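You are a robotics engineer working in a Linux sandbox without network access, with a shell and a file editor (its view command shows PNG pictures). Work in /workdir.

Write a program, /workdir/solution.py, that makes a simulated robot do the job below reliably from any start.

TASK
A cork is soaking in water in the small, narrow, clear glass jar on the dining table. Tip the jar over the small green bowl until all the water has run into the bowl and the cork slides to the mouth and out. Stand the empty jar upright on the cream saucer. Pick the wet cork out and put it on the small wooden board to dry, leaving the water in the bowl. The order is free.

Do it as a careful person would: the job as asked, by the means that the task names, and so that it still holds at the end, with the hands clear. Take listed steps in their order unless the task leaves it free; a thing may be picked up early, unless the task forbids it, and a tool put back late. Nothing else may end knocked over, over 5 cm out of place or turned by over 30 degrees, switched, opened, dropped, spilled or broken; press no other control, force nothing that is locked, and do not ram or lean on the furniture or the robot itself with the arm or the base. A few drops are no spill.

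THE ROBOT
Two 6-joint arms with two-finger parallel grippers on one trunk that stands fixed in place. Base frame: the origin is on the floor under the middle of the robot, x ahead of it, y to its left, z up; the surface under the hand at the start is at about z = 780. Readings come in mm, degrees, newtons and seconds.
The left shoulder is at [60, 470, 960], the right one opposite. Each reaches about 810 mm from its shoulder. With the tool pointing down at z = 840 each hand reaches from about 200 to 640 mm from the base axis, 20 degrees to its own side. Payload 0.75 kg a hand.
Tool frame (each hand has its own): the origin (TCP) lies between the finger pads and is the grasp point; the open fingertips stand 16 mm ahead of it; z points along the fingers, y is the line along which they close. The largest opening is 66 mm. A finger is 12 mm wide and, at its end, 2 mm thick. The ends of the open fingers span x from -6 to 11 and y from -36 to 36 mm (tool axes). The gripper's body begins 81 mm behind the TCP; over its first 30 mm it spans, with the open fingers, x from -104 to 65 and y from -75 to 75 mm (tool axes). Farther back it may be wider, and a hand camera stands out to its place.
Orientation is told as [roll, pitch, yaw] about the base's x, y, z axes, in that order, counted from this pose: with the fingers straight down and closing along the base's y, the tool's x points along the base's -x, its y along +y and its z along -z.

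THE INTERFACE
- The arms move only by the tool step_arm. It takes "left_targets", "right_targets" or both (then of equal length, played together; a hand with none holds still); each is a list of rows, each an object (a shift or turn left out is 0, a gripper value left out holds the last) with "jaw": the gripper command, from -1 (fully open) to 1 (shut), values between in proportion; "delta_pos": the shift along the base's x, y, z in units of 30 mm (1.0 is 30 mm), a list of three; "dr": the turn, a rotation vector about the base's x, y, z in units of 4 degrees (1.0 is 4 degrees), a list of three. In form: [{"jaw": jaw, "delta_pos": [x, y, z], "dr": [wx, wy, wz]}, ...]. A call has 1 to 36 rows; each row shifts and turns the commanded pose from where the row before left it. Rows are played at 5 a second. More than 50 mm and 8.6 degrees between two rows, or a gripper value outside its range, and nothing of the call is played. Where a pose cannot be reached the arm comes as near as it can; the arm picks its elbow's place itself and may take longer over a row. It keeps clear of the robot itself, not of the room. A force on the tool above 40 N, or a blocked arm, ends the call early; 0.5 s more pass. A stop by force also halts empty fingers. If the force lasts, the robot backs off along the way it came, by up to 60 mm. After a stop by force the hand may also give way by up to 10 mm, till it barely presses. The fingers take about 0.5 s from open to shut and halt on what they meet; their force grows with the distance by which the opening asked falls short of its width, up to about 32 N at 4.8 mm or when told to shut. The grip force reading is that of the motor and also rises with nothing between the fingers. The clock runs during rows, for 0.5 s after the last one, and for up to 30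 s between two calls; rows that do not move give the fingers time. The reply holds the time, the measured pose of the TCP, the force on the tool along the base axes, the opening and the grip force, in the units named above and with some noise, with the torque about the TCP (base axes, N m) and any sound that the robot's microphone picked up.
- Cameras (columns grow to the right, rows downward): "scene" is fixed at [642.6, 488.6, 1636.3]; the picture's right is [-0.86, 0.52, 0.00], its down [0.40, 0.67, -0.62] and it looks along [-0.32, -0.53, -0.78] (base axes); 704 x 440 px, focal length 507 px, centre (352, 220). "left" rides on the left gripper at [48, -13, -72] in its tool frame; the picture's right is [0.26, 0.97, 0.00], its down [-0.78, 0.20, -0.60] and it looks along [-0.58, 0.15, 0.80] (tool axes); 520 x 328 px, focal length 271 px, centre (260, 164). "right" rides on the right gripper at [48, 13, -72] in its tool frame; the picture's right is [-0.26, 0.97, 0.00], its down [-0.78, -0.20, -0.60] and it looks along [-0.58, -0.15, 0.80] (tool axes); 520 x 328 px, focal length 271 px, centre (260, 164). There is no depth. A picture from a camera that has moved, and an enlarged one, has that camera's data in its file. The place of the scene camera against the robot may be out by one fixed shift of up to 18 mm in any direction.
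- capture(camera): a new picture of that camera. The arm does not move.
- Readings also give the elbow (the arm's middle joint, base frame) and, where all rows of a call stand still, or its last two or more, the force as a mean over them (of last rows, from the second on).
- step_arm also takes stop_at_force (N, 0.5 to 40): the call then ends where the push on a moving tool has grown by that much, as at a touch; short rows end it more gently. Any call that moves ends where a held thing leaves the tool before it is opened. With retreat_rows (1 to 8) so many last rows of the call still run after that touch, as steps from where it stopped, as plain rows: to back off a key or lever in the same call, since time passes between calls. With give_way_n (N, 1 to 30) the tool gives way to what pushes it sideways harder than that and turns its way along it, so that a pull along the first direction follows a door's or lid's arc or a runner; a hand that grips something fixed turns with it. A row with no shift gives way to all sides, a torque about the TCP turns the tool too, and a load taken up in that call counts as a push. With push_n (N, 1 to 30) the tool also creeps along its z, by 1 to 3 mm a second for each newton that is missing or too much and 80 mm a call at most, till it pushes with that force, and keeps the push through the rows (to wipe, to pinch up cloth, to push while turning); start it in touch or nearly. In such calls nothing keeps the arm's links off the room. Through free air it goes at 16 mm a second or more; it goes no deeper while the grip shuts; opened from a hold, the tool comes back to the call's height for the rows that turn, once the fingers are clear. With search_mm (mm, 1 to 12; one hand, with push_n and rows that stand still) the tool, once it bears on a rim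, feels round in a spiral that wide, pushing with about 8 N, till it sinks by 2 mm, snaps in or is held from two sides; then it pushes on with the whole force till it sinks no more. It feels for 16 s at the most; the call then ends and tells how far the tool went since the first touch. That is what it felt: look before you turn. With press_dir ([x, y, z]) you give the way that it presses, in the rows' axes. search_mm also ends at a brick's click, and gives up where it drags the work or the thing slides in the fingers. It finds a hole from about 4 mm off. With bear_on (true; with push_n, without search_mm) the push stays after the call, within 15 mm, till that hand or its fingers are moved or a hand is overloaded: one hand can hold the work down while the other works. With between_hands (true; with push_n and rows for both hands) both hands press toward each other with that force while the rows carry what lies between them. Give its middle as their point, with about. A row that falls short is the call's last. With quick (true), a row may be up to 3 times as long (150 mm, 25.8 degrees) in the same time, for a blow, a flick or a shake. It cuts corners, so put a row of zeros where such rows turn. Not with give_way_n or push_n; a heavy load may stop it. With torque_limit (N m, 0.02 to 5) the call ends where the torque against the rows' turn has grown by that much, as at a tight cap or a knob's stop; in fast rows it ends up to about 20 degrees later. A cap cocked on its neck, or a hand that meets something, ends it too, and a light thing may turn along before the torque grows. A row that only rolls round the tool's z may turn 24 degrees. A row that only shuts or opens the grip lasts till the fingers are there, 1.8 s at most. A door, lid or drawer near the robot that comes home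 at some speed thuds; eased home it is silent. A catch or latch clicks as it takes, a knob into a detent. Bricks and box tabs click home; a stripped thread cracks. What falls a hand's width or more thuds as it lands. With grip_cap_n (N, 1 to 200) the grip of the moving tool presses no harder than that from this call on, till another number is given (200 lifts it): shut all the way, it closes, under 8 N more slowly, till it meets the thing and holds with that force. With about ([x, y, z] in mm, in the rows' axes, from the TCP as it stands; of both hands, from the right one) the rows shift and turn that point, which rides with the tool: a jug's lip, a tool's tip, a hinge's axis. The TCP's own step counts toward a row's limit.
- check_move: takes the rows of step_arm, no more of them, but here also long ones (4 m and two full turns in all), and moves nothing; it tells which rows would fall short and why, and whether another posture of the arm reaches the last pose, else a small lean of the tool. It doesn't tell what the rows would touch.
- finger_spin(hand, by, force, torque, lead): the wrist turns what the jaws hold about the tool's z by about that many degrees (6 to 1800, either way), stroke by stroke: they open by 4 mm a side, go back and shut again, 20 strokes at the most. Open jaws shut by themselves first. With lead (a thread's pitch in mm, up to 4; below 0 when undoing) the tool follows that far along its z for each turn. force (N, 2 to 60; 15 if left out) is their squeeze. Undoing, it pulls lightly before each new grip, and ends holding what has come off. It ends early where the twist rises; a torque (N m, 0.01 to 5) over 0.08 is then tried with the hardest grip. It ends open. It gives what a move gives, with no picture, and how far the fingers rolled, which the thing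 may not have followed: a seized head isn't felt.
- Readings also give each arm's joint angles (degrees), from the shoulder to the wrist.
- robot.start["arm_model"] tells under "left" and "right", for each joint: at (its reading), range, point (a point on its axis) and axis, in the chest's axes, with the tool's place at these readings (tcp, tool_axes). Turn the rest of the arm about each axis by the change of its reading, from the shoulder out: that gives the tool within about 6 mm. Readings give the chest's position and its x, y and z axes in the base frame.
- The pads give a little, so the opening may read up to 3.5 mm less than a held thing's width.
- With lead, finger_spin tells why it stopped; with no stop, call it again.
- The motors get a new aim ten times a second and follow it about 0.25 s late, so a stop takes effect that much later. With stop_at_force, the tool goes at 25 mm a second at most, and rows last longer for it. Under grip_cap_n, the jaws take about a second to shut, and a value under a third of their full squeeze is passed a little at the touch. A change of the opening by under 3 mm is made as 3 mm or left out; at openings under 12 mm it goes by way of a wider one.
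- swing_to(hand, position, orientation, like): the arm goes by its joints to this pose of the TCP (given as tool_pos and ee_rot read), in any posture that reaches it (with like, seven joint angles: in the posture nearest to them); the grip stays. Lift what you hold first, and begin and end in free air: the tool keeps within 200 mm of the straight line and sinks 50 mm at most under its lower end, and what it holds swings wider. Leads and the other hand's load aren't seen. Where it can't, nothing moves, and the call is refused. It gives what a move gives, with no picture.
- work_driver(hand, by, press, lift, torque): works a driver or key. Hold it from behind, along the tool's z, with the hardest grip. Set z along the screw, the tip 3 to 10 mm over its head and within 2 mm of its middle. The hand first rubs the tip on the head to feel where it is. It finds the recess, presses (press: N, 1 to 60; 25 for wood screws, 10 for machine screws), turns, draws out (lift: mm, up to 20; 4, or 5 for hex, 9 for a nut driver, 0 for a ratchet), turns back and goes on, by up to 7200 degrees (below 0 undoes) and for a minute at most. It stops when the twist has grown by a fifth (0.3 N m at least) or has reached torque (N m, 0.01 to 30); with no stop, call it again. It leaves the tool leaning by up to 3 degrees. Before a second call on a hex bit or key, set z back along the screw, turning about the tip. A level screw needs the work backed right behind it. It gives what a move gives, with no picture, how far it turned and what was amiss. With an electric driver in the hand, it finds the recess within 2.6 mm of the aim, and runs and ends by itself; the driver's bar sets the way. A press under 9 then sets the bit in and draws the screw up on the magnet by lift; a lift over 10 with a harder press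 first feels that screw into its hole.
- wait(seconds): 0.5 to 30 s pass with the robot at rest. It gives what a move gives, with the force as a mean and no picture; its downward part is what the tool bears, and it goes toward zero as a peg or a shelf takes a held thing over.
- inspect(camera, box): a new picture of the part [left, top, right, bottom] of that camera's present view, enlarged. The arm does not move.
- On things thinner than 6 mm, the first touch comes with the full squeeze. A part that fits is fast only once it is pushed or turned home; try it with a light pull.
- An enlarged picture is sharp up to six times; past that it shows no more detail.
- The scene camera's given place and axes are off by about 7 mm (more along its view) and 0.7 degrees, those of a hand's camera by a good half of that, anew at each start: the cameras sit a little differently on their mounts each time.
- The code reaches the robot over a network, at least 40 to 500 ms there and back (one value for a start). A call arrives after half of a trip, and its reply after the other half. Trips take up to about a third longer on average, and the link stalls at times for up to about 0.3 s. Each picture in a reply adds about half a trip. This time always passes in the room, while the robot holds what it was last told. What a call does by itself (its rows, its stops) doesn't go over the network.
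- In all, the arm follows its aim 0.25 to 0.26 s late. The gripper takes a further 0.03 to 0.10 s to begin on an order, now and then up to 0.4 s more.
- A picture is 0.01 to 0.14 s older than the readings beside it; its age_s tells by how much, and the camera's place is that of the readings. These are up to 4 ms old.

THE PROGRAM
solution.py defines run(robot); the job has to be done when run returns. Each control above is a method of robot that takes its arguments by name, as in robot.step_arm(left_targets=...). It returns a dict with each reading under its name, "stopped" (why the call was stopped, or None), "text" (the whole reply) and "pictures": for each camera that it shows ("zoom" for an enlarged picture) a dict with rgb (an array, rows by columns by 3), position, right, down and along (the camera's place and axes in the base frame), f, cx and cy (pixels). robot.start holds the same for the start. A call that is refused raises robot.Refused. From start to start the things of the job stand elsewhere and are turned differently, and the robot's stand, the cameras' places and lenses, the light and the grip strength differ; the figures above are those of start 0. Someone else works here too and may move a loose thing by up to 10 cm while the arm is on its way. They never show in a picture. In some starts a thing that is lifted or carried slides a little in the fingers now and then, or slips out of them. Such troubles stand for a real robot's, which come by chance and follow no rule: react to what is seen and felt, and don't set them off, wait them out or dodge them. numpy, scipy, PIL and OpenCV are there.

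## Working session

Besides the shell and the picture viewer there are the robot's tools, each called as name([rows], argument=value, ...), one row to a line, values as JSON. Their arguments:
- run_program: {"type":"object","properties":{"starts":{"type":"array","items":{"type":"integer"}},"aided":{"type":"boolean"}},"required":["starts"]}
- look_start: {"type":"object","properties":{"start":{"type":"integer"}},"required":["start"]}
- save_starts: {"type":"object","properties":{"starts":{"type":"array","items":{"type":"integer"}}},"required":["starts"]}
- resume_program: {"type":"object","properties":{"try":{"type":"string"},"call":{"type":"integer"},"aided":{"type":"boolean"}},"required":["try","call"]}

Start 0 reads:
clock: 0.0
left_tool_pos: [276.0, 91.1, 1086.3]
left_ee_rot: [0.5, 0.3, 0.0]
left_wrist_force: [-0.1, 0.9, 0.0]
left_ft_torque: [0.05, -0.01, 0.0]
left_gripper_width: 65.9
left_grip_force: 0.1
left_joint angles: [60.3, 16.7, 0.0, 62.5, 0.1, 101.3, 60.3]
left_elbow: [130.9, 344.9, 1230.2]
right_tool_pos: [271.0, -103.8, 1086.2]
right_ee_rot: [-0.6, 0.2, 0.0]
right_wrist_force: [0.1, -0.2, -0.7]
right_ft_torque: [0.01, -0.04, 0.01]
right_gripper_width: 65.9
right_grip_force: 0.1
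right_joint angles: [60.1, 13.7, 0.0, 67.0, -0.1, 100.0, 60.0]
right_elbow: [124.0, -357.9, 1237.1]
chest position: [-0.1, 0.1, 959.9]
chest axes: [[1.0, -0.0002, 0.0], [0.0002, 1.0, 0.0], [0.0, 0.0, 1.0]]
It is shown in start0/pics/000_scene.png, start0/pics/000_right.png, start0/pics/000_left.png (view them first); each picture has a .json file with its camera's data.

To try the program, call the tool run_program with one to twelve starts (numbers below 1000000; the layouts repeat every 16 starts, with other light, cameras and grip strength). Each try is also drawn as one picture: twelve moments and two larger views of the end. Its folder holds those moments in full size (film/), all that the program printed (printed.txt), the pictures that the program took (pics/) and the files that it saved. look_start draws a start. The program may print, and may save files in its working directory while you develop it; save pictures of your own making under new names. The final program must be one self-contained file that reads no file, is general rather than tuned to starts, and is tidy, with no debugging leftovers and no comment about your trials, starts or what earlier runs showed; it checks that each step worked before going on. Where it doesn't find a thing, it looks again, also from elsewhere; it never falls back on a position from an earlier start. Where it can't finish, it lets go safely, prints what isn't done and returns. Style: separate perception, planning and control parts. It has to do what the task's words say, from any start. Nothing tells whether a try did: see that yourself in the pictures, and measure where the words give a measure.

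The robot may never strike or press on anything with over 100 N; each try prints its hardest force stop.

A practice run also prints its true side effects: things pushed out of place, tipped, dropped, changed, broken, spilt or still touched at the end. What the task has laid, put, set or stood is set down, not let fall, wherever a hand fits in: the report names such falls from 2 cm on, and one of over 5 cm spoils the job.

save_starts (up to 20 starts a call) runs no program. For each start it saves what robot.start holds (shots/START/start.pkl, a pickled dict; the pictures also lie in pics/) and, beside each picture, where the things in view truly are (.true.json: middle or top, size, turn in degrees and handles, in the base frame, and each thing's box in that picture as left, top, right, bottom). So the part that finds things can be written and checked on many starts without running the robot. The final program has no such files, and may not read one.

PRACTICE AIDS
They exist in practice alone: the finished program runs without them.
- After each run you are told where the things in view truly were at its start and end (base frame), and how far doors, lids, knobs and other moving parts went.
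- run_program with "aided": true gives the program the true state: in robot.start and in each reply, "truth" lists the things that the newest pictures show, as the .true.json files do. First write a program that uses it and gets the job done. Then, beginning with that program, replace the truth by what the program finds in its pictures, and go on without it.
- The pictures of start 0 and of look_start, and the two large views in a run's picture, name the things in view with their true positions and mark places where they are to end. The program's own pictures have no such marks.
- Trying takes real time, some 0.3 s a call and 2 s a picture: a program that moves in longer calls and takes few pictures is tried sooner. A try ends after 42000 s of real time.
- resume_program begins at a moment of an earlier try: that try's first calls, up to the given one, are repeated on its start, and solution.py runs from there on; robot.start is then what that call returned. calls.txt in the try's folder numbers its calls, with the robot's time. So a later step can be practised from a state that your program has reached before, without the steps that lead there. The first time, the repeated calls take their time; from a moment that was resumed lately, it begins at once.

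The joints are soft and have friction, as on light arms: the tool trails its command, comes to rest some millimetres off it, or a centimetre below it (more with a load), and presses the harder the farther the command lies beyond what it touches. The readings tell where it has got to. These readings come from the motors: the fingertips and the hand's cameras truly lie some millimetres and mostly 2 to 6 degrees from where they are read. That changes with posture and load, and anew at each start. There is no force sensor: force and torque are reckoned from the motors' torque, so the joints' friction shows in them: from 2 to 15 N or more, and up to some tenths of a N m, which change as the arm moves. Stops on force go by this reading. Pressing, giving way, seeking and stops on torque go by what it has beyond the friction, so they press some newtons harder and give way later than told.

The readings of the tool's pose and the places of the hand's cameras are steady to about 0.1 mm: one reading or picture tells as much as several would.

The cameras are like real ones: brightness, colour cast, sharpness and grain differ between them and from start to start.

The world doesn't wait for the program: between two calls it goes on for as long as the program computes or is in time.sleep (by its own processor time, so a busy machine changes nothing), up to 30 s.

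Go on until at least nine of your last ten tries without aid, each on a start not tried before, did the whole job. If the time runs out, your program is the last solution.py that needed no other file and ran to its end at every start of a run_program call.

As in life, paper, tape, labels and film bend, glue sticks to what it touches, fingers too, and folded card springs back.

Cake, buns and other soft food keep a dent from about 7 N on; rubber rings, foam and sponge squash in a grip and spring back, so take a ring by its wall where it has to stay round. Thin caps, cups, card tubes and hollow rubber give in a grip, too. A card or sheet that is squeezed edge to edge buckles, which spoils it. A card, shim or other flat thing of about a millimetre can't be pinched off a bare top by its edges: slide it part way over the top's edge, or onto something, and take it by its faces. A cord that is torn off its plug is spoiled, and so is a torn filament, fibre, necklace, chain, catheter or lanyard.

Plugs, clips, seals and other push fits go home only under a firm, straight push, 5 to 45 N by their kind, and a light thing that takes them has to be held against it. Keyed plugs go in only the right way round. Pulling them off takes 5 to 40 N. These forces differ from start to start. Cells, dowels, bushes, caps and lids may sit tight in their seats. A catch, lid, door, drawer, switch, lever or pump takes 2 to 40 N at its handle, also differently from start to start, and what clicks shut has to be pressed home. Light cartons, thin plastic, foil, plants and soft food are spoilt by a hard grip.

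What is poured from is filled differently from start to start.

```bash
cd /workdir; ls -laR . | head -50; for f in start0/pics/*.json; do echo $f; cat $f; echo; done; nproc; free -g; python3 -c "import sys, numpy, scipy, cv2, PIL; print(sys.version, numpy.__version__, scipy.__version__, cv2.__version__, PIL.__version__)"; pip list 2>/dev/null
```

```text
.:
total 16
drwxr-xr-x  4 agent agent 4096 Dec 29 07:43 .
drwxr-xr-x 22 root  root  4096 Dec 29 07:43 ..
drwxr-xr-x  2 agent agent 4096 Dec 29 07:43 pics
drwxr-xr-x  3 agent agent 4096 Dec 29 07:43 start0

./pics:
total 8
drwxr-xr-x 2 agent agent 4096 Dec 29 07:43 .
drwxr-xr-x 4 agent agent 4096 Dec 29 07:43 ..

./start0:
total 12
drwxr-xr-x 3 agent agent 4096 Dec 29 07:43 .
drwxr-xr-x 4 agent agent 4096 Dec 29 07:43 ..
drwxr-xr-x 2 agent agent 4096 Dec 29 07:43 pics

./start0/pics:
total 1108
drwxr-xr-x 2 agent agent   4096 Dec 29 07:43 .
drwxr-xr-x 3 agent agent   4096 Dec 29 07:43 ..
-rw-r--r-- 1 agent agent    194 Jan  1  1970 000_left.json
-rw-r--r-- 1 agent agent 273045 Jan  1  1970 000_left.png
-rw-r--r-- 1 agent agent    195 Jan  1  1970 000_right.json
-rw-r--r-- 1 agent agent 275476 Jan  1  1970 000_right.png
-rw-r--r-- 1 agent agent    195 Jan  1  1970 000_scene.json
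-rw-r--r-- 1 agent agent 560545 Jan  1  1970 000_scene.png
start0/pics/000_left.json
{"position": [226.8, 78.2, 1159.1], "right": [-0.2552, 0.9668, 0.011], "down": [0.7803, 0.1992, 0.5929], "along": [0.5711, 0.1599, -0.8052], "f": 270.9, "cx": 260.0, "cy": 164.0, "age_s": 0.037}
start0/pics/000_right.json
{"position": [223.8, -90.1, 1158.0], "right": [0.256, 0.9666, -0.0118], "down": [0.779, -0.199, 0.5947], "along": [0.5725, -0.1614, -0.8038], "f": 270.9, "cx": 260.0, "cy": 164.0, "age_s": 0.018}
start0/pics/000_scene.json
{"position": [642.6, 488.6, 1636.3], "right": [-0.8563, 0.5165, 0.0], "down": [0.4045, 0.6706, -0.6219], "along": [-0.3212, -0.5325, -0.7831], "f": 506.6, "cx": 352.0, "cy": 220.0, "age_s": 0.02}
2
               total        used        free      shared  buff/cache   available
Mem:               3           0           3           0           0           3
Swap:              0           0           0
3.13.15 (main, Aug  5 2026, 12:25:43) [GCC 15.3.0] 2.3.5 1.16.1 4.12.0 12.3.0
```

View /workdir/start0/pics/000_scene.png

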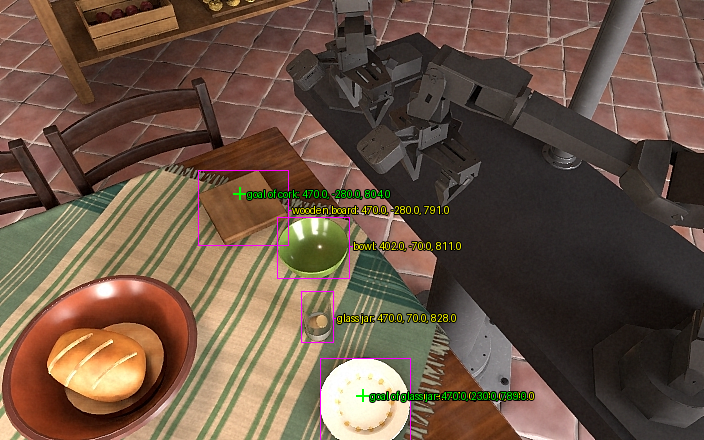

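View /workdir/start0/pics/000_right.png

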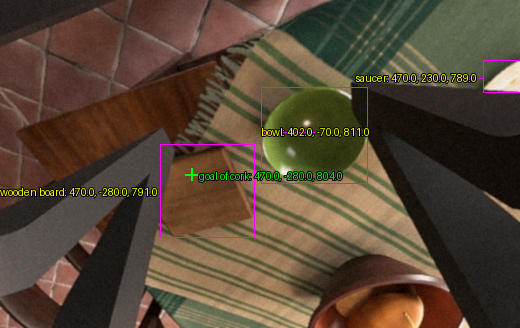

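View /workdir/start0/pics/000_left.png

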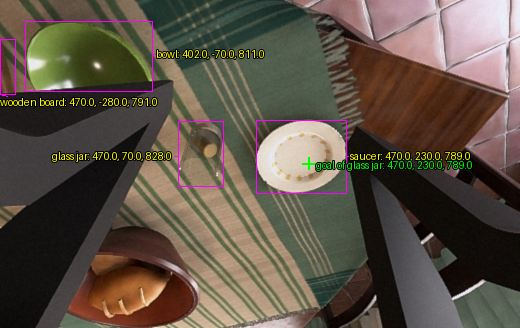

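save_starts(starts=[0,1,2,3,4,5,6,7,8,9,10,11,12,13,14,15])

```text
shots/0: start.pkl, pics/000_scene.true.json, pics/000_right.true.json, pics/000_left.true.json
shots/1: start.pkl, pics/000_scene.true.json, pics/000_right.true.json, pics/000_left.true.json
shots/2: start.pkl, pics/000_scene.true.json, pics/000_right.true.json, pics/000_left.true.json
shots/3: start.pkl, pics/000_scene.true.json, pics/000_right.true.json, pics/000_left.true.json
shots/4: start.pkl, pics/000_scene.true.json, pics/000_right.true.json, pics/000_left.true.json
shots/5: start.pkl, pics/000_scene.true.json, pics/000_right.true.json, pics/000_left.true.json
shots/6: start.pkl, pics/000_scene.true.json, pics/000_right.true.json, pics/000_left.true.json
shots/7: start.pkl, pics/000_scene.true.json, pics/000_right.true.json, pics/000_left.true.json
shots/8: start.pkl, pics/000_scene.true.json, pics/000_right.true.json, pics/000_left.true.json
shots/9: start.pkl, pics/000_scene.true.json, pics/000_right.true.json, pics/000_left.true.json
shots/10: start.pkl, pics/000_scene.true.json, pics/000_right.true.json, pics/000_left.true.json
shots/11: start.pkl, pics/000_scene.true.json, pics/000_right.true.json, pics/000_left.true.json
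shots/12: start.pkl, pics/000_scene.true.json, pics/000_right.true.json, pics/000_left.true.json
shots/13: start.pkl, pics/000_scene.true.json, pics/000_right.true.json, pics/000_left.true.json
shots/14: start.pkl, pics/000_scene.true.json, pics/000_right.true.json, pics/000_left.true.json
shots/15: start.pkl, pics/000_scene.true.json, pics/000_right.true.json, pics/000_left.true.json
```

```bash
cd /workdir; ls -la shots/0 shots/0/pics; cat shots/0/pics/000_scene.true.json; echo; python3 -c "
import pickle
d=pickle.load(open('shots/0/start.pkl','rb'))
for k,v in d.items():
    if k=='pictures':
        for c,p in v.items(): print(c,{a:(b if a!='rgb' else b.shape) for a,b in p.items()})
    else: print(k,':',v)
"
```

```text
shots/0:
total 1924
drwxr-xr-x  3 agent agent    4096 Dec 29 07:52 .
drwxr-xr-x 18 agent agent    4096 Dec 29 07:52 ..
drwxr-xr-x  2 agent agent    4096 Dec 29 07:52 pics
-rw-r--r--  1 agent agent 1957281 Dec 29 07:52 start.pkl

shots/0/pics:
total 1144
drwxr-xr-x 2 agent agent   4096 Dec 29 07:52 .
drwxr-xr-x 3 agent agent   4096 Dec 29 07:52 ..
-rw-r--r-- 1 agent agent    194 Jan  1  1970 000_left.json
-rw-r--r-- 1 agent agent 278687 Jan  1  1970 000_left.png
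-rw-r--r-- 1 agent agent    693 Jan  1  1970 000_left.true.json
-rw-r--r-- 1 agent agent    195 Jan  1  1970 000_right.json
-rw-r--r-- 1 agent agent 285420 Jan  1  1970 000_right.png
-rw-r--r-- 1 agent agent    669 Jan  1  1970 000_right.true.json
-rw-r--r-- 1 agent agent    195 Jan  1  1970 000_scene.json
-rw-r--r-- 1 agent agent 569310 Jan  1  1970 000_scene.png
-rw-r--r-- 1 agent agent    701 Jan  1  1970 000_scene.true.json
{"time_s": 0.0, "things": [{"name": "glass jar", "centre": [470.0, 70.0, 828.0], "size": [52.0, 52.0, 95.0], "yaw": -90.0, "tilt": 0, "foot_top_z": [781.0, 876.0], "box": [301, 291, 333, 342]}, {"name": "bowl", "centre": [402.0, -70.0, 811.0], "size": [140.0, 133.0, 61.0], "yaw": -136.0, "tilt": 0, "foot_top_z": [781.0, 842.0], "box": [277, 217, 349, 278]}, {"name": "saucer", "centre": [470.0, 230.0, 789.0], "size": [150.0, 150.0, 17.0], "yaw": -90.0, "tilt": 0, "foot_top_z": [781.0, 798.0], "box": [320, 358, 410, 440]}, {"name": "wooden board", "centre": [470.0, -280.0, 791.0], "size": [160.0, 150.0, 20.0], "yaw": -90.0, "tilt": 0, "foot_top_z": [781.0, 801.0], "box": [198, 170, 288, 245]}]}
stopped : None
text : clock: 0.0
left_tool_pos: [276.0, 91.1, 1086.3]
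left_ee_rot: [0.5, 0.3, 0.0]
left_wrist_force: [-0.1, 0.9, 0.0]
left_ft_torque: [0.05, -0.01, 0.0]
left_gripper_width: 65.9
left_grip_force: 0.1
left_joint angles: [60.3, 16.7, 0.0, 62.5, 0.1, 101.3, 60.3]
left_elbow: [130.9, 344.9, 1230.2]
right_tool_pos: [271.0, -103.8, 1086.2]
right_ee_rot: [-0.6, 0.2, 0.0]
right_wrist_force: [0.1, -0.2, -0.7]
right_ft_torque: [0.01, -0.04, 0.01]
right_gripper_width: 65.9
right_grip_force: 0.1
right_joint angles: [60.1, 13.7, 0.0, 67.0, -0.1, 100.0, 60.0]
right_elbow: [124.0, -357.9, 1237.1]
chest position: [-0.1, 0.1, 959.9]
chest axes: [[1.0, -0.0002, 0.0], [0.0002, 1.0, 0.0], [0.0, 0.0, 1.0]]
clock : 0.0
left_tool_pos : [276.0, 91.1, 1086.3]
left_ee_rot : [0.5, 0.3, 0.0]
left_wrist_force : [-0.1, 0.9, 0.0]
left_ft_torque : [0.05, -0.01, 0.0]
left_gripper_width : 65.9
left_grip_force : 0.1
left_joint angles : [60.3, 16.7, 0.0, 62.5, 0.1, 101.3, 60.3]
left_elbow : [130.9, 344.9, 1230.2]
right_tool_pos : [271.0, -103.8, 1086.2]
right_ee_rot : [-0.6, 0.2, 0.0]
right_wrist_force : [0.1, -0.2, -0.7]
right_ft_torque : [0.01, -0.04, 0.01]
right_gripper_width : 65.9
right_grip_force : 0.1
right_joint angles : [60.1, 13.7, 0.0, 67.0, -0.1, 100.0, 60.0]
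right_elbow : [124.0, -357.9, 1237.1]
chest position : [-0.1, 0.1, 959.9]
chest axes : [[1.0, -0.0002, 0.0], [0.0002, 1.0, 0.0], [0.0, 0.0, 1.0]]
scene {'position': array([ 642.6,  488.6, 1636.3]), 'right': array([-0.8563,  0.5165,  0.    ]), 'down': array([ 0.4045,  0.6706, -0.6219]), 'along': array([-0.3212, -0.5325, -0.7831]), 'f': 506.6, 'cx': 352.0, 'cy': 220.0, 'age_s': 0.02, 'rgb': (440, 704, 3)}
right {'position': array([ 223.8,  -90.1, 1158. ]), 'right': array([ 0.256 ,  0.9666, -0.0118]), 'down': array([ 0.779 , -0.199 ,  0.5947]), 'along': array([ 0.5725, -0.1614, -0.8038]), 'f': 270.9, 'cx': 260.0, 'cy': 164.0, 'age_s': 0.018, 'rgb': (328, 520, 3)}
left {'position': array([ 226.8,   78.2, 1159.1]), 'right': array([-0.2552,  0.9668,  0.011 ]), 'down': array([0.7803, 0.1992, 0.5929]), 'along': array([ 0.5711,  0.1599, -0.8052]), 'f': 270.9, 'cx': 260.0, 'cy': 164.0, 'age_s': 0.037, 'rgb': (328, 520, 3)}
arm_model : {'left': {'at': [60.32, 16.75, 0.0, 62.54, 0.06, 101.33, 60.26], 'range': [[-175.0, 175.0], [-104.0, 70.0], [0.0, 0.0], [2.0, 178.0], [-175.0, 175.0], [-105.0, 126.0], [-175.0, 175.0]], 'point': [[60.0, 470.0, -48.1], [60.0, 470.0, 0.0], [60.0, 470.0, 0.0], [131.0, 345.4, 270.1], [228.3, 174.6, 307.3], [277.0, 89.3, 325.9], [276.4, 90.2, 221.2]], 'axis': [[0.0, 0.0, -1.0], [0.8688, 0.4952, 0.0], [0.0, 0.0, 0.0], [0.8688, 0.4952, 0.0], [-0.4865, 0.8536, -0.186], [0.8689, 0.495, -0.001], [0.0062, -0.0088, 0.9999]], 'slides': [False, False, False, False, False, False, False], 'tcp': [275.8, 91.0, 126.2], 'tool_axes': [[-1.0, 0.0004, 0.0054], [0.0004, 1.0, 0.0088], [-0.0054, 0.0088, -0.9999]]}, 'right': {'at': [60.09, 13.73, 0.0, 66.96, -0.1, 100.0, 60.01], 'range': [[-175.0, 175.0], [-104.0, 70.0], [0.0, 0.0], [2.0, 178.0], [-175.0, 175.0], [-105.0, 126.0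], [-175.0, 175.0]], 'point': [[60.0, -470.0, -48.0], [60.0, -470.0, 0.0], [60.0, -470.0, 0.0], [124.3, -358.1, 277.3], [222.7, -187.1, 309.7], [271.9, -101.5, 325.8], [271.5, -102.7, 221.1]], 'axis': [[0.0, 0.0, 1.0], [-0.8668, 0.4986, 0.0], [0.0, 0.0, 0.0], [-0.8668, 0.4986, 0.0], [0.492, 0.8554, 0.1618], [-0.8667, 0.4988, -0.0017], [-0.0045, -0.0112, -0.9999]], 'slides': [False, False, False, False, False, False, False], 'tcp': [271.1, -103.8, 126.1], 'tool_axes': [[-1.0, -0.0004, 0.0037], [-0.0004, 0.9999, -0.0112], [-0.0037, -0.0112, -0.9999]]}}
```

```bash
cd /workdir; mkdir -p dev; cat > dev/mont.py <<'E'
import sys, numpy as np
from PIL import Image, ImageDraw
def mont(files, cols, out, scale=1.0, labels=None):
    ims=[Image.open(f).convert('RGB') if isinstance(f,str) else Image.fromarray(f) for f in files]
    w=max(i.width for i in ims); h=max(i.height for i in ims)
    w=int(w*scale); h=int(h*scale)
    rows=(len(ims)+cols-1)//cols
    M=Image.new('RGB',(w*cols,h*rows))
    for k,i in enumerate(ims):
        i=i.resize((int(i.width*scale),int(i.height*scale)),Image.LANCZOS)
        ImageDraw.Draw(i).text((3,3),str(labels[k]) if labels else (files[k][-30:] if isinstance(files[k],str) else str(k)),fill=(255,255,0))
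        M.paste(i,((k%cols)*w,(k//cols)*h))
    M.save(out)
if __name__=='__main__':
    mont(sys.argv[4:],int(sys.argv[2]),sys.argv[1],float(sys.argv[3]))
E
python3 dev/mont.py dev/m0.png 2 1 shots/{0..5}/pics/000_scene.png
python3 dev/mont.py dev/m1.png 2 1 shots/{6..11}/pics/000_scene.png
python3 dev/mont.py dev/m2.png 2 1 shots/{12..15}/pics/000_scene.png

```

```text
(no output)
```

View /workdir/dev/m0.png

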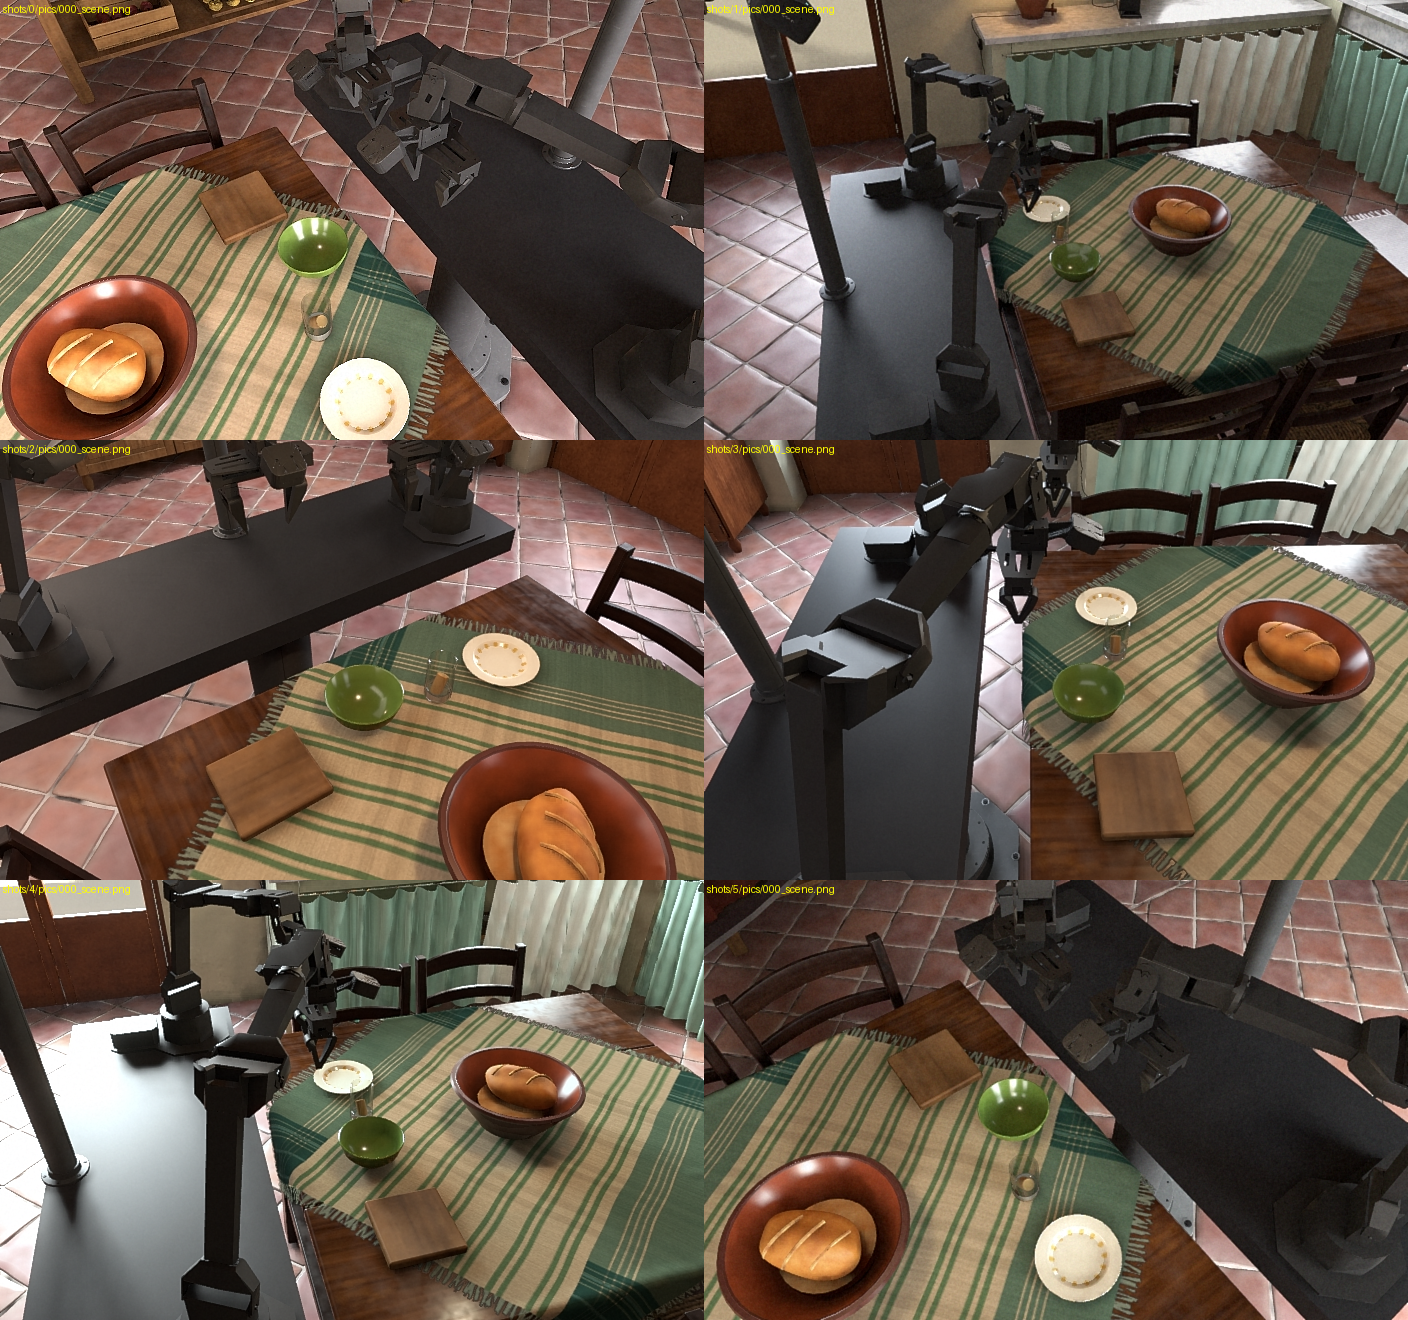

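View /workdir/dev/m1.png

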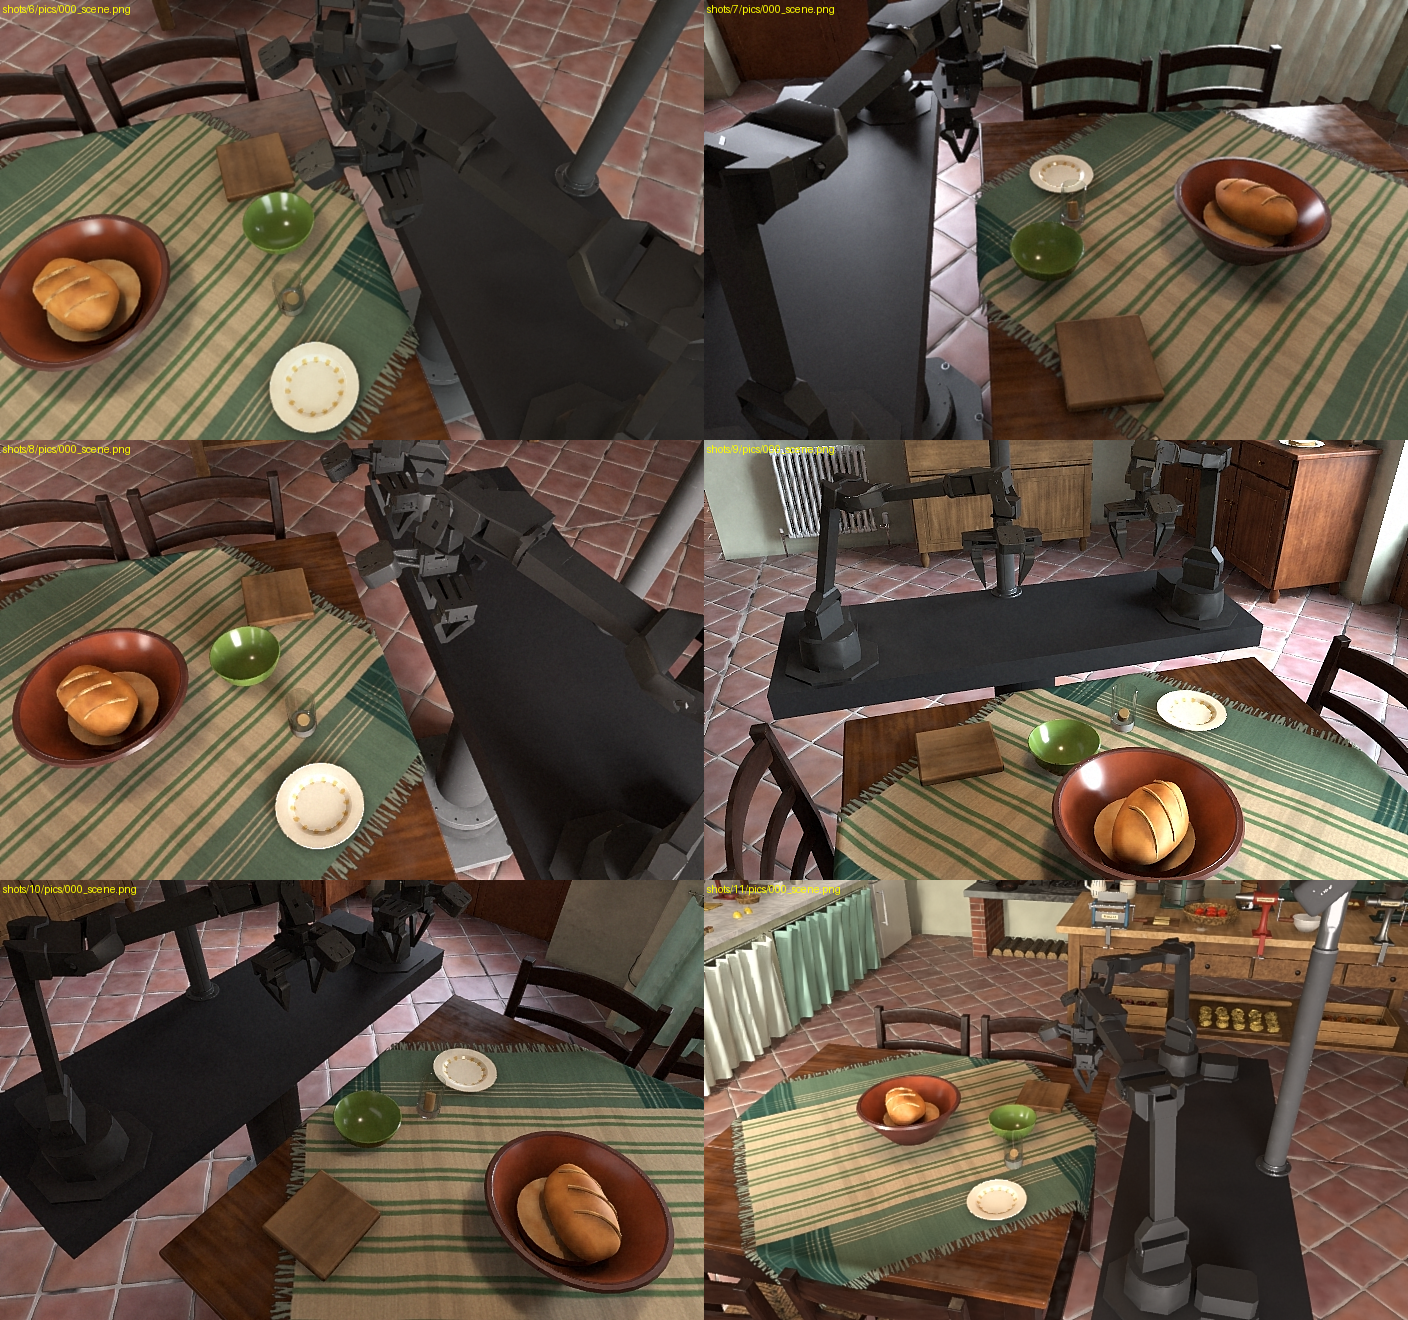

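View /workdir/dev/m2.png

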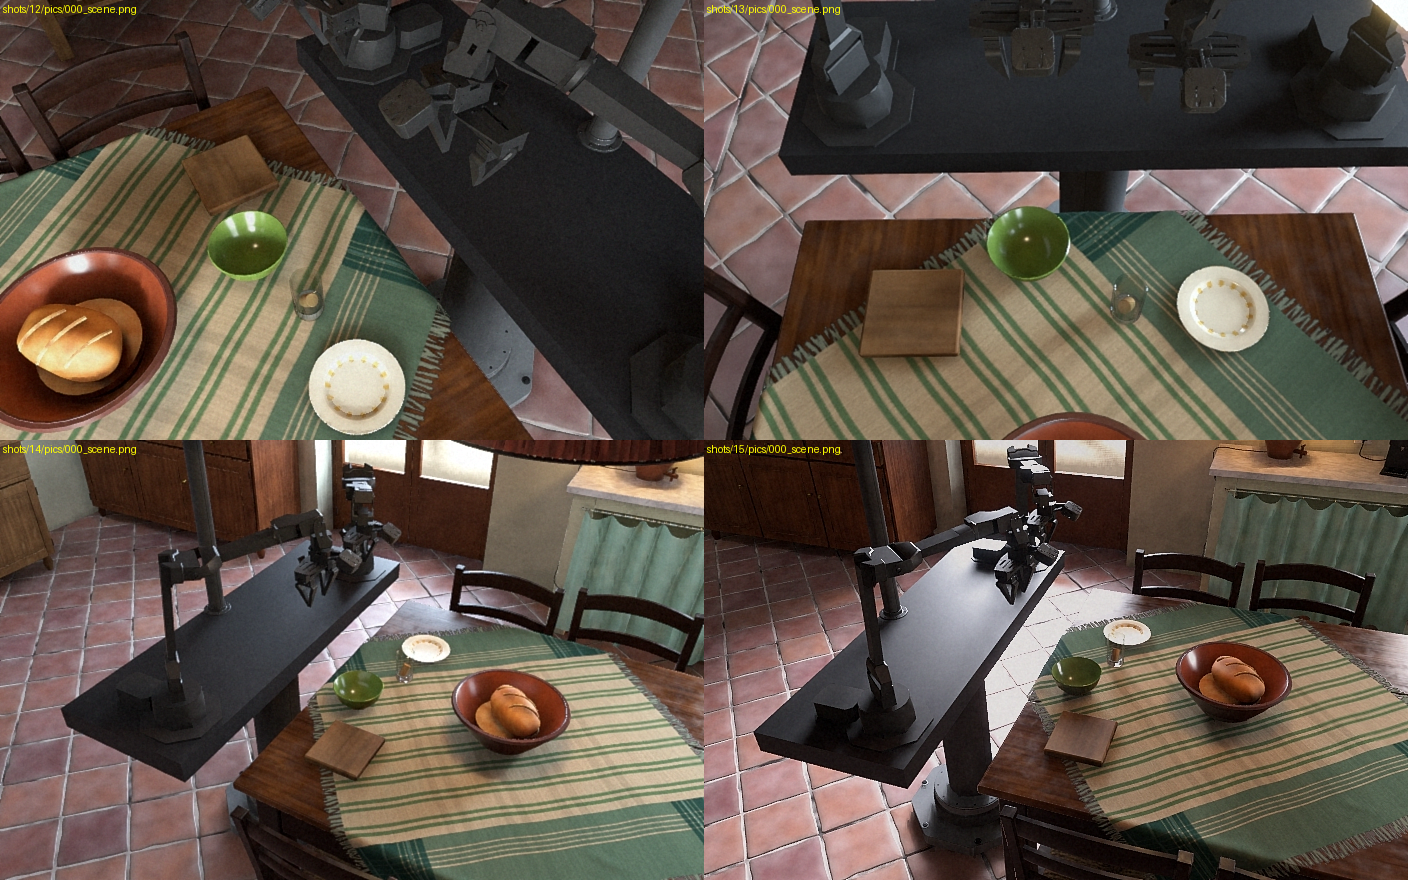

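```bash
cd /workdir; python3 -c "
import json,pickle
for s in range(16):
    d=pickle.load(open(f'shots/{s}/start.pkl','rb'))
    print(s, d['left_tool_pos'], d['right_tool_pos'], d['chest position'], d['pictures']['scene']['position'], d['pictures']['scene']['f'], d['pictures']['left']['f'], d['arm_model']['left']['point'][1])
    seen={}
    for c in ['scene','left','right']:
        for t in json.load(open(f'shots/{s}/pics/000_{c}.true.json'))['things']:
            seen.setdefault(t['name'],t)
    for n,t in seen.items(): print('    ',n,t['centre'],t['size'],t['yaw'],t['foot_top_z'])
"
```

```text
0 [276.0, 91.1, 1086.3] [271.0, -103.8, 1086.2] [-0.1, 0.1, 959.9] [ 642.6  488.6 1636.3] 506.6 270.9 [60.0, 470.0, 0.0]
     glass jar [470.0, 70.0, 828.0] [52.0, 52.0, 95.0] -90.0 [781.0, 876.0]
     bowl [402.0, -70.0, 811.0] [140.0, 133.0, 61.0] -136.0 [781.0, 842.0]
     saucer [470.0, 230.0, 789.0] [150.0, 150.0, 17.0] -90.0 [781.0, 798.0]
     wooden board [470.0, -280.0, 791.0] [160.0, 150.0, 20.0] -90.0 [781.0, 801.0]
1 [261.8, 125.9, 1086.8] [274.9, -91.9, 1085.5] [-0.1, 0.0, 959.9] [   29.7 -1285.3  1870.7] 604.4 270.9 [60.0, 470.0, 0.0]
     glass jar [420.0, 120.0, 828.0] [52.0, 52.0, 95.0] -90.0 [781.0, 876.0]
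     bowl [418.0, -43.0, 812.0] [140.0, 133.0, 61.0] -122.0 [781.0, 842.0]
     saucer [420.0, 280.0, 789.0] [150.0, 150.0, 17.0] -90.0 [781.0, 798.0]
     wooden board [420.0, -230.0, 791.0] [160.0, 150.0, 20.0] -90.0 [781.0, 801.0]
2 [297.3, 193.0, 1086.4] [273.1, -96.8, 1123.2] [0.1, -0.1, 960.1] [ 929.6 -371.3 1519.5] 519.8 270.9 [60.0, 470.0, 0.0]
     glass jar [470.0, 120.0, 828.0] [52.0, 52.0, 95.0] -90.0 [781.0, 876.0]
     bowl [434.0, -22.0, 812.0] [140.0, 133.0, 61.0] -152.0 [781.0, 842.0]
     saucer [470.0, 280.0, 789.0] [150.0, 150.0, 17.0] -90.0 [781.0, 798.0]
     wooden board [470.0, -230.0, 791.0] [160.0, 150.0, 20.0] -90.0 [781.0, 801.0]
3 [342.9, 240.3, 1087.0] [280.7, -72.5, 1086.0] [0.1, -0.1, 959.9] [ 315.3 -652.6 1548.9] 494.7 270.9 [60.0, 470.0, 0.0]
     glass jar [470.0, 120.0, 828.0] [52.0, 52.0, 95.0] -90.0 [781.0, 876.0]
     bowl [396.0, -33.0, 812.0] [140.0, 133.0, 61.0] 0.0 [781.0, 842.0]
     saucer [470.0, 280.0, 789.0] [150.0, 150.0, 17.0] -90.0 [781.0, 798.0]
     wooden board [470.0, -230.0, 791.0] [160.0, 150.0, 20.0] -90.0 [781.0, 801.0]
4 [273.6, 96.7, 1085.3] [277.3, -85.1, 1085.6] [0.1, 0.1, 960.1] [   89.6 -1005.7  1670. ] 604.4 270.9 [60.0, 470.0, 0.0]
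     glass jar [420.0, 70.0, 828.0] [52.0, 52.0, 95.0] -90.0 [781.0, 876.0]
     bowl [401.0, -67.0, 812.0] [140.0, 133.0, 61.0] 80.0 [781.0, 842.0]
     saucer [420.0, 230.0, 789.0] [150.0, 150.0, 17.0] -90.0 [781.0, 798.0]
     wooden board [420.0, -280.0, 791.0] [160.0, 150.0, 20.0] -90.0 [781.0, 801.0]
5 [260.1, 129.6, 1086.1] [276.1, -88.5, 1085.2] [0.2, 0.2, 960.1] [ 615.1  412.5 1681.7] 520.5 270.9 [60.0, 470.0, 0.0]
     glass jar [420.0, 70.0, 828.0] [52.0, 52.0, 95.0] -90.0 [781.0, 876.0]
     bowl [354.0, -65.0, 812.0] [140.0, 133.0, 61.0] -61.0 [781.0, 842.0]
     saucer [420.0, 230.0, 789.0] [150.0, 150.0, 17.0] -90.0 [781.0, 798.0]
     wooden board [420.0, -280.0, 791.0] [160.0, 150.0, 20.0] -90.0 [781.0, 801.0]
6 [267.7, 112.2, 1086.2] [274.1, -94.3, 1085.5] [-0.0, -0.1, 960.0] [ 442.8  506.  1664.1] 509.5 270.9 [60.0, 470.0, 0.0]
     glass jar [420.0, 70.0, 828.0] [52.0, 52.0, 95.0] -90.0 [781.0, 876.0]
     bowl [404.0, -85.0, 812.0] [140.0, 133.0, 61.0] -167.0 [781.0, 842.0]
     saucer [420.0, 230.0, 789.0] [150.0, 150.0, 17.0] -90.0 [781.0, 798.0]
     wooden board [420.0, -280.0, 791.0] [160.0, 150.0, 20.0] -90.0 [781.0, 801.0]
7 [280.5, 74.7, 1085.4] [265.6, -117.5, 1086.2] [-0.1, 0.0, 959.7] [ 313.5 -780.2 1510.7] 514.9 270.9 [60.0, 470.0, 0.0]
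     glass jar [470.0, 20.0, 828.0] [52.0, 52.0, 95.0] -90.0 [781.0, 876.0]
     bowl [400.0, -109.0, 812.0] [140.0, 133.0, 61.0] -3.0 [781.0, 842.0]
     saucer [470.0, 180.0, 789.0] [150.0, 150.0, 17.0] -90.0 [781.0, 798.0]
     wooden board [470.0, -330.0, 791.0] [160.0, 150.0, 20.0] -90.0 [781.0, 801.0]
8 [264.8, 118.0, 1086.6] [264.0, -120.0, 1086.1] [0.0, 0.2, 960.0] [ 498.6  546.7 1610.4] 496.7 270.9 [60.0, 470.0, 0.0]
     glass jar [470.0, 70.0, 828.0] [52.0, 52.0, 95.0] -90.0 [781.0, 876.0]
     bowl [555.0, -90.0, 812.0] [140.0, 133.0, 61.0] -13.0 [781.0, 842.0]
     saucer [470.0, 230.0, 789.0] [150.0, 150.0, 17.0] -90.0 [781.0, 798.0]
     wooden board [470.0, -280.0, 791.0] [160.0, 150.0, 20.0] -90.0 [781.0, 801.0]
9 [304.3, 181.1, 1127.7] [274.6, -92.4, 1085.6] [0.0, 0.1, 960.1] [1377.3 -287.3 1573.8] 604.4 270.9 [60.0, 470.0, 0.0]
     glass jar [420.0, 120.0, 828.0] [52.0, 52.0, 95.0] -90.0 [781.0, 876.0]
     bowl [504.0, -34.0, 812.0] [140.0, 133.0, 61.0] -136.0 [781.0, 842.0]
     saucer [420.0, 280.0, 789.0] [150.0, 150.0, 17.0] -90.0 [781.0, 798.0]
     cork [420.0, 120.0, 809.0] [23.0, 23.0, 40.0] -94.0 [785.0, 834.0]
     wooden board [420.0, -230.0, 791.0] [160.0, 150.0, 20.0] -90.0 [781.0, 801.0]
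10 [316.5, 160.2, 1085.8] [272.2, -99.9, 1085.8] [-0.1, 0.0, 960.0] [ 755.  -559.  1555.8] 460.6 270.9 [60.0, 470.0, 0.0]
     glass jar [470.0, 70.0, 828.0] [52.0, 52.0, 95.0] -90.0 [781.0, 876.0]
     bowl [403.0, -65.0, 812.0] [140.0, 133.0, 61.0] 29.0 [781.0, 842.0]
     saucer [470.0, 230.0, 789.0] [150.0, 150.0, 17.0] -90.0 [781.0, 798.0]
     wooden board [470.0, -280.0, 791.0] [160.0, 150.0, 20.0] -90.0 [781.0, 801.0]
11 [261.5, 125.1, 1108.7] [263.2, -122.6, 1086.1] [0.2, 0.1, 960.0] [  91.2 1317.2 1802.2] 604.4 270.9 [60.0, 470.0, 0.0]
     glass jar [470.0, 70.0, 828.0] [52.0, 52.0, 95.0] -90.0 [781.0, 876.0]
     bowl [510.0, -67.0, 812.0] [140.0, 133.0, 61.0] 81.0 [781.0, 842.0]
     saucer [470.0, 230.0, 789.0] [150.0, 150.0, 17.0] -90.0 [781.0, 798.0]
     wooden board [470.0, -280.0, 791.0] [160.0, 150.0, 20.0] -90.0 [781.0, 801.0]
12 [271.3, 103.5, 1127.9] [303.8, -183.3, 1119.9] [-0.0, 0.0, 960.0] [ 623.6  434.6 1639.8] 550.6 270.9 [60.0, 470.0, 0.0]
     glass jar [470.0, 20.0, 828.0] [52.0, 52.0, 95.0] -90.0 [781.0, 876.0]
     bowl [514.0, -120.0, 812.0] [140.0, 133.0, 61.0] 63.0 [781.0, 842.0]
     saucer [470.0, 180.0, 789.0] [150.0, 150.0, 17.0] -90.0 [781.0, 798.0]
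     wooden board [470.0, -330.0, 791.0] [160.0, 150.0, 20.0] -90.0 [781.0, 801.0]
13 [279.8, 77.7, 1086.0] [263.7, -121.0, 1131.7] [0.0, 0.0, 959.9] [ 838.9  -76.  1718.2] 604.4 270.9 [60.0, 470.0, 0.0]
     glass jar [470.0, 20.0, 828.0] [52.0, 52.0, 95.0] -90.0 [781.0, 876.0]
     bowl [367.0, -140.0, 812.0] [140.0, 133.0, 61.0] 160.0 [781.0, 842.0]
     saucer [470.0, 180.0, 789.0] [150.0, 150.0, 17.0] -90.0 [781.0, 798.0]
     cork [470.0, 20.0, 809.0] [23.0, 23.0, 40.0] -95.0 [783.0, 834.0]
     wooden board [470.0, -330.0, 791.0] [160.0, 150.0, 20.0] -90.0 [781.0, 801.0]
14 [279.5, 77.7, 1085.9] [306.2, -178.7, 1114.6] [0.0, -0.1, 959.9] [ 1009.7 -1274.3  1866.3] 604.4 270.9 [60.0, 470.0, 0.0]
     glass jar [470.0, 20.0, 828.0] [52.0, 52.0, 95.0] -90.0 [781.0, 876.0]
     bowl [404.0, -142.0, 811.0] [140.0, 133.0, 61.0] 74.0 [781.0, 842.0]
     saucer [470.0, 180.0, 789.0] [150.0, 150.0, 17.0] -90.0 [781.0, 798.0]
     wooden board [470.0, -330.0, 791.0] [160.0, 150.0, 20.0] -90.0 [781.0, 801.0]
15 [268.3, 111.4, 1086.2] [303.1, -183.3, 1086.7] [0.2, 0.1, 960.0] [  822.3 -1398.6  1834. ] 604.4 270.9 [60.0, 470.0, 0.0]
     glass jar [520.0, 20.0, 828.0] [52.0, 52.0, 95.0] -90.0 [781.0, 876.0]
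     bowl [446.0, -130.0, 811.0] [140.0, 133.0, 61.0] -119.0 [781.0, 842.0]
     saucer [520.0, 180.0, 789.0] [150.0, 150.0, 17.0] -90.0 [781.0, 798.0]
     wooden board [520.0, -330.0, 791.0] [160.0, 150.0, 20.0] -90.0 [781.0, 801.0]
```

```bash
cd /workdir; python3 dev/mont.py dev/m0.png 4 0.75 shots/{0..15}/pics/000_left.png
python3 - <<'E'
import json,sys
sys.path.insert(0,'dev')
from mont import mont
from PIL import Image
import numpy as np
ims=[]
for s in range(16):
    for c in ['scene','left']:
        t=[t for t in json.load(open(f'shots/{s}/pics/000_{c}.true.json'))['things'] if t['name']=='glass jar']
        if not t: ims.append(np.zeros((200,200,3),np.uint8)); continue
        b=t[0]['box']; cx=(b[0]+b[2])//2; cy=(b[1]+b[3])//2
        ims.append(np.array(Image.open(f'shots/{s}/pics/000_{c}.png').convert('RGB').crop((cx-45,cy-45,cx+45,cy+45)).resize((200,200),Image.LANCZOS)))
mont(ims,8,'dev/m1.png')
E
```

```text
(no output)
```

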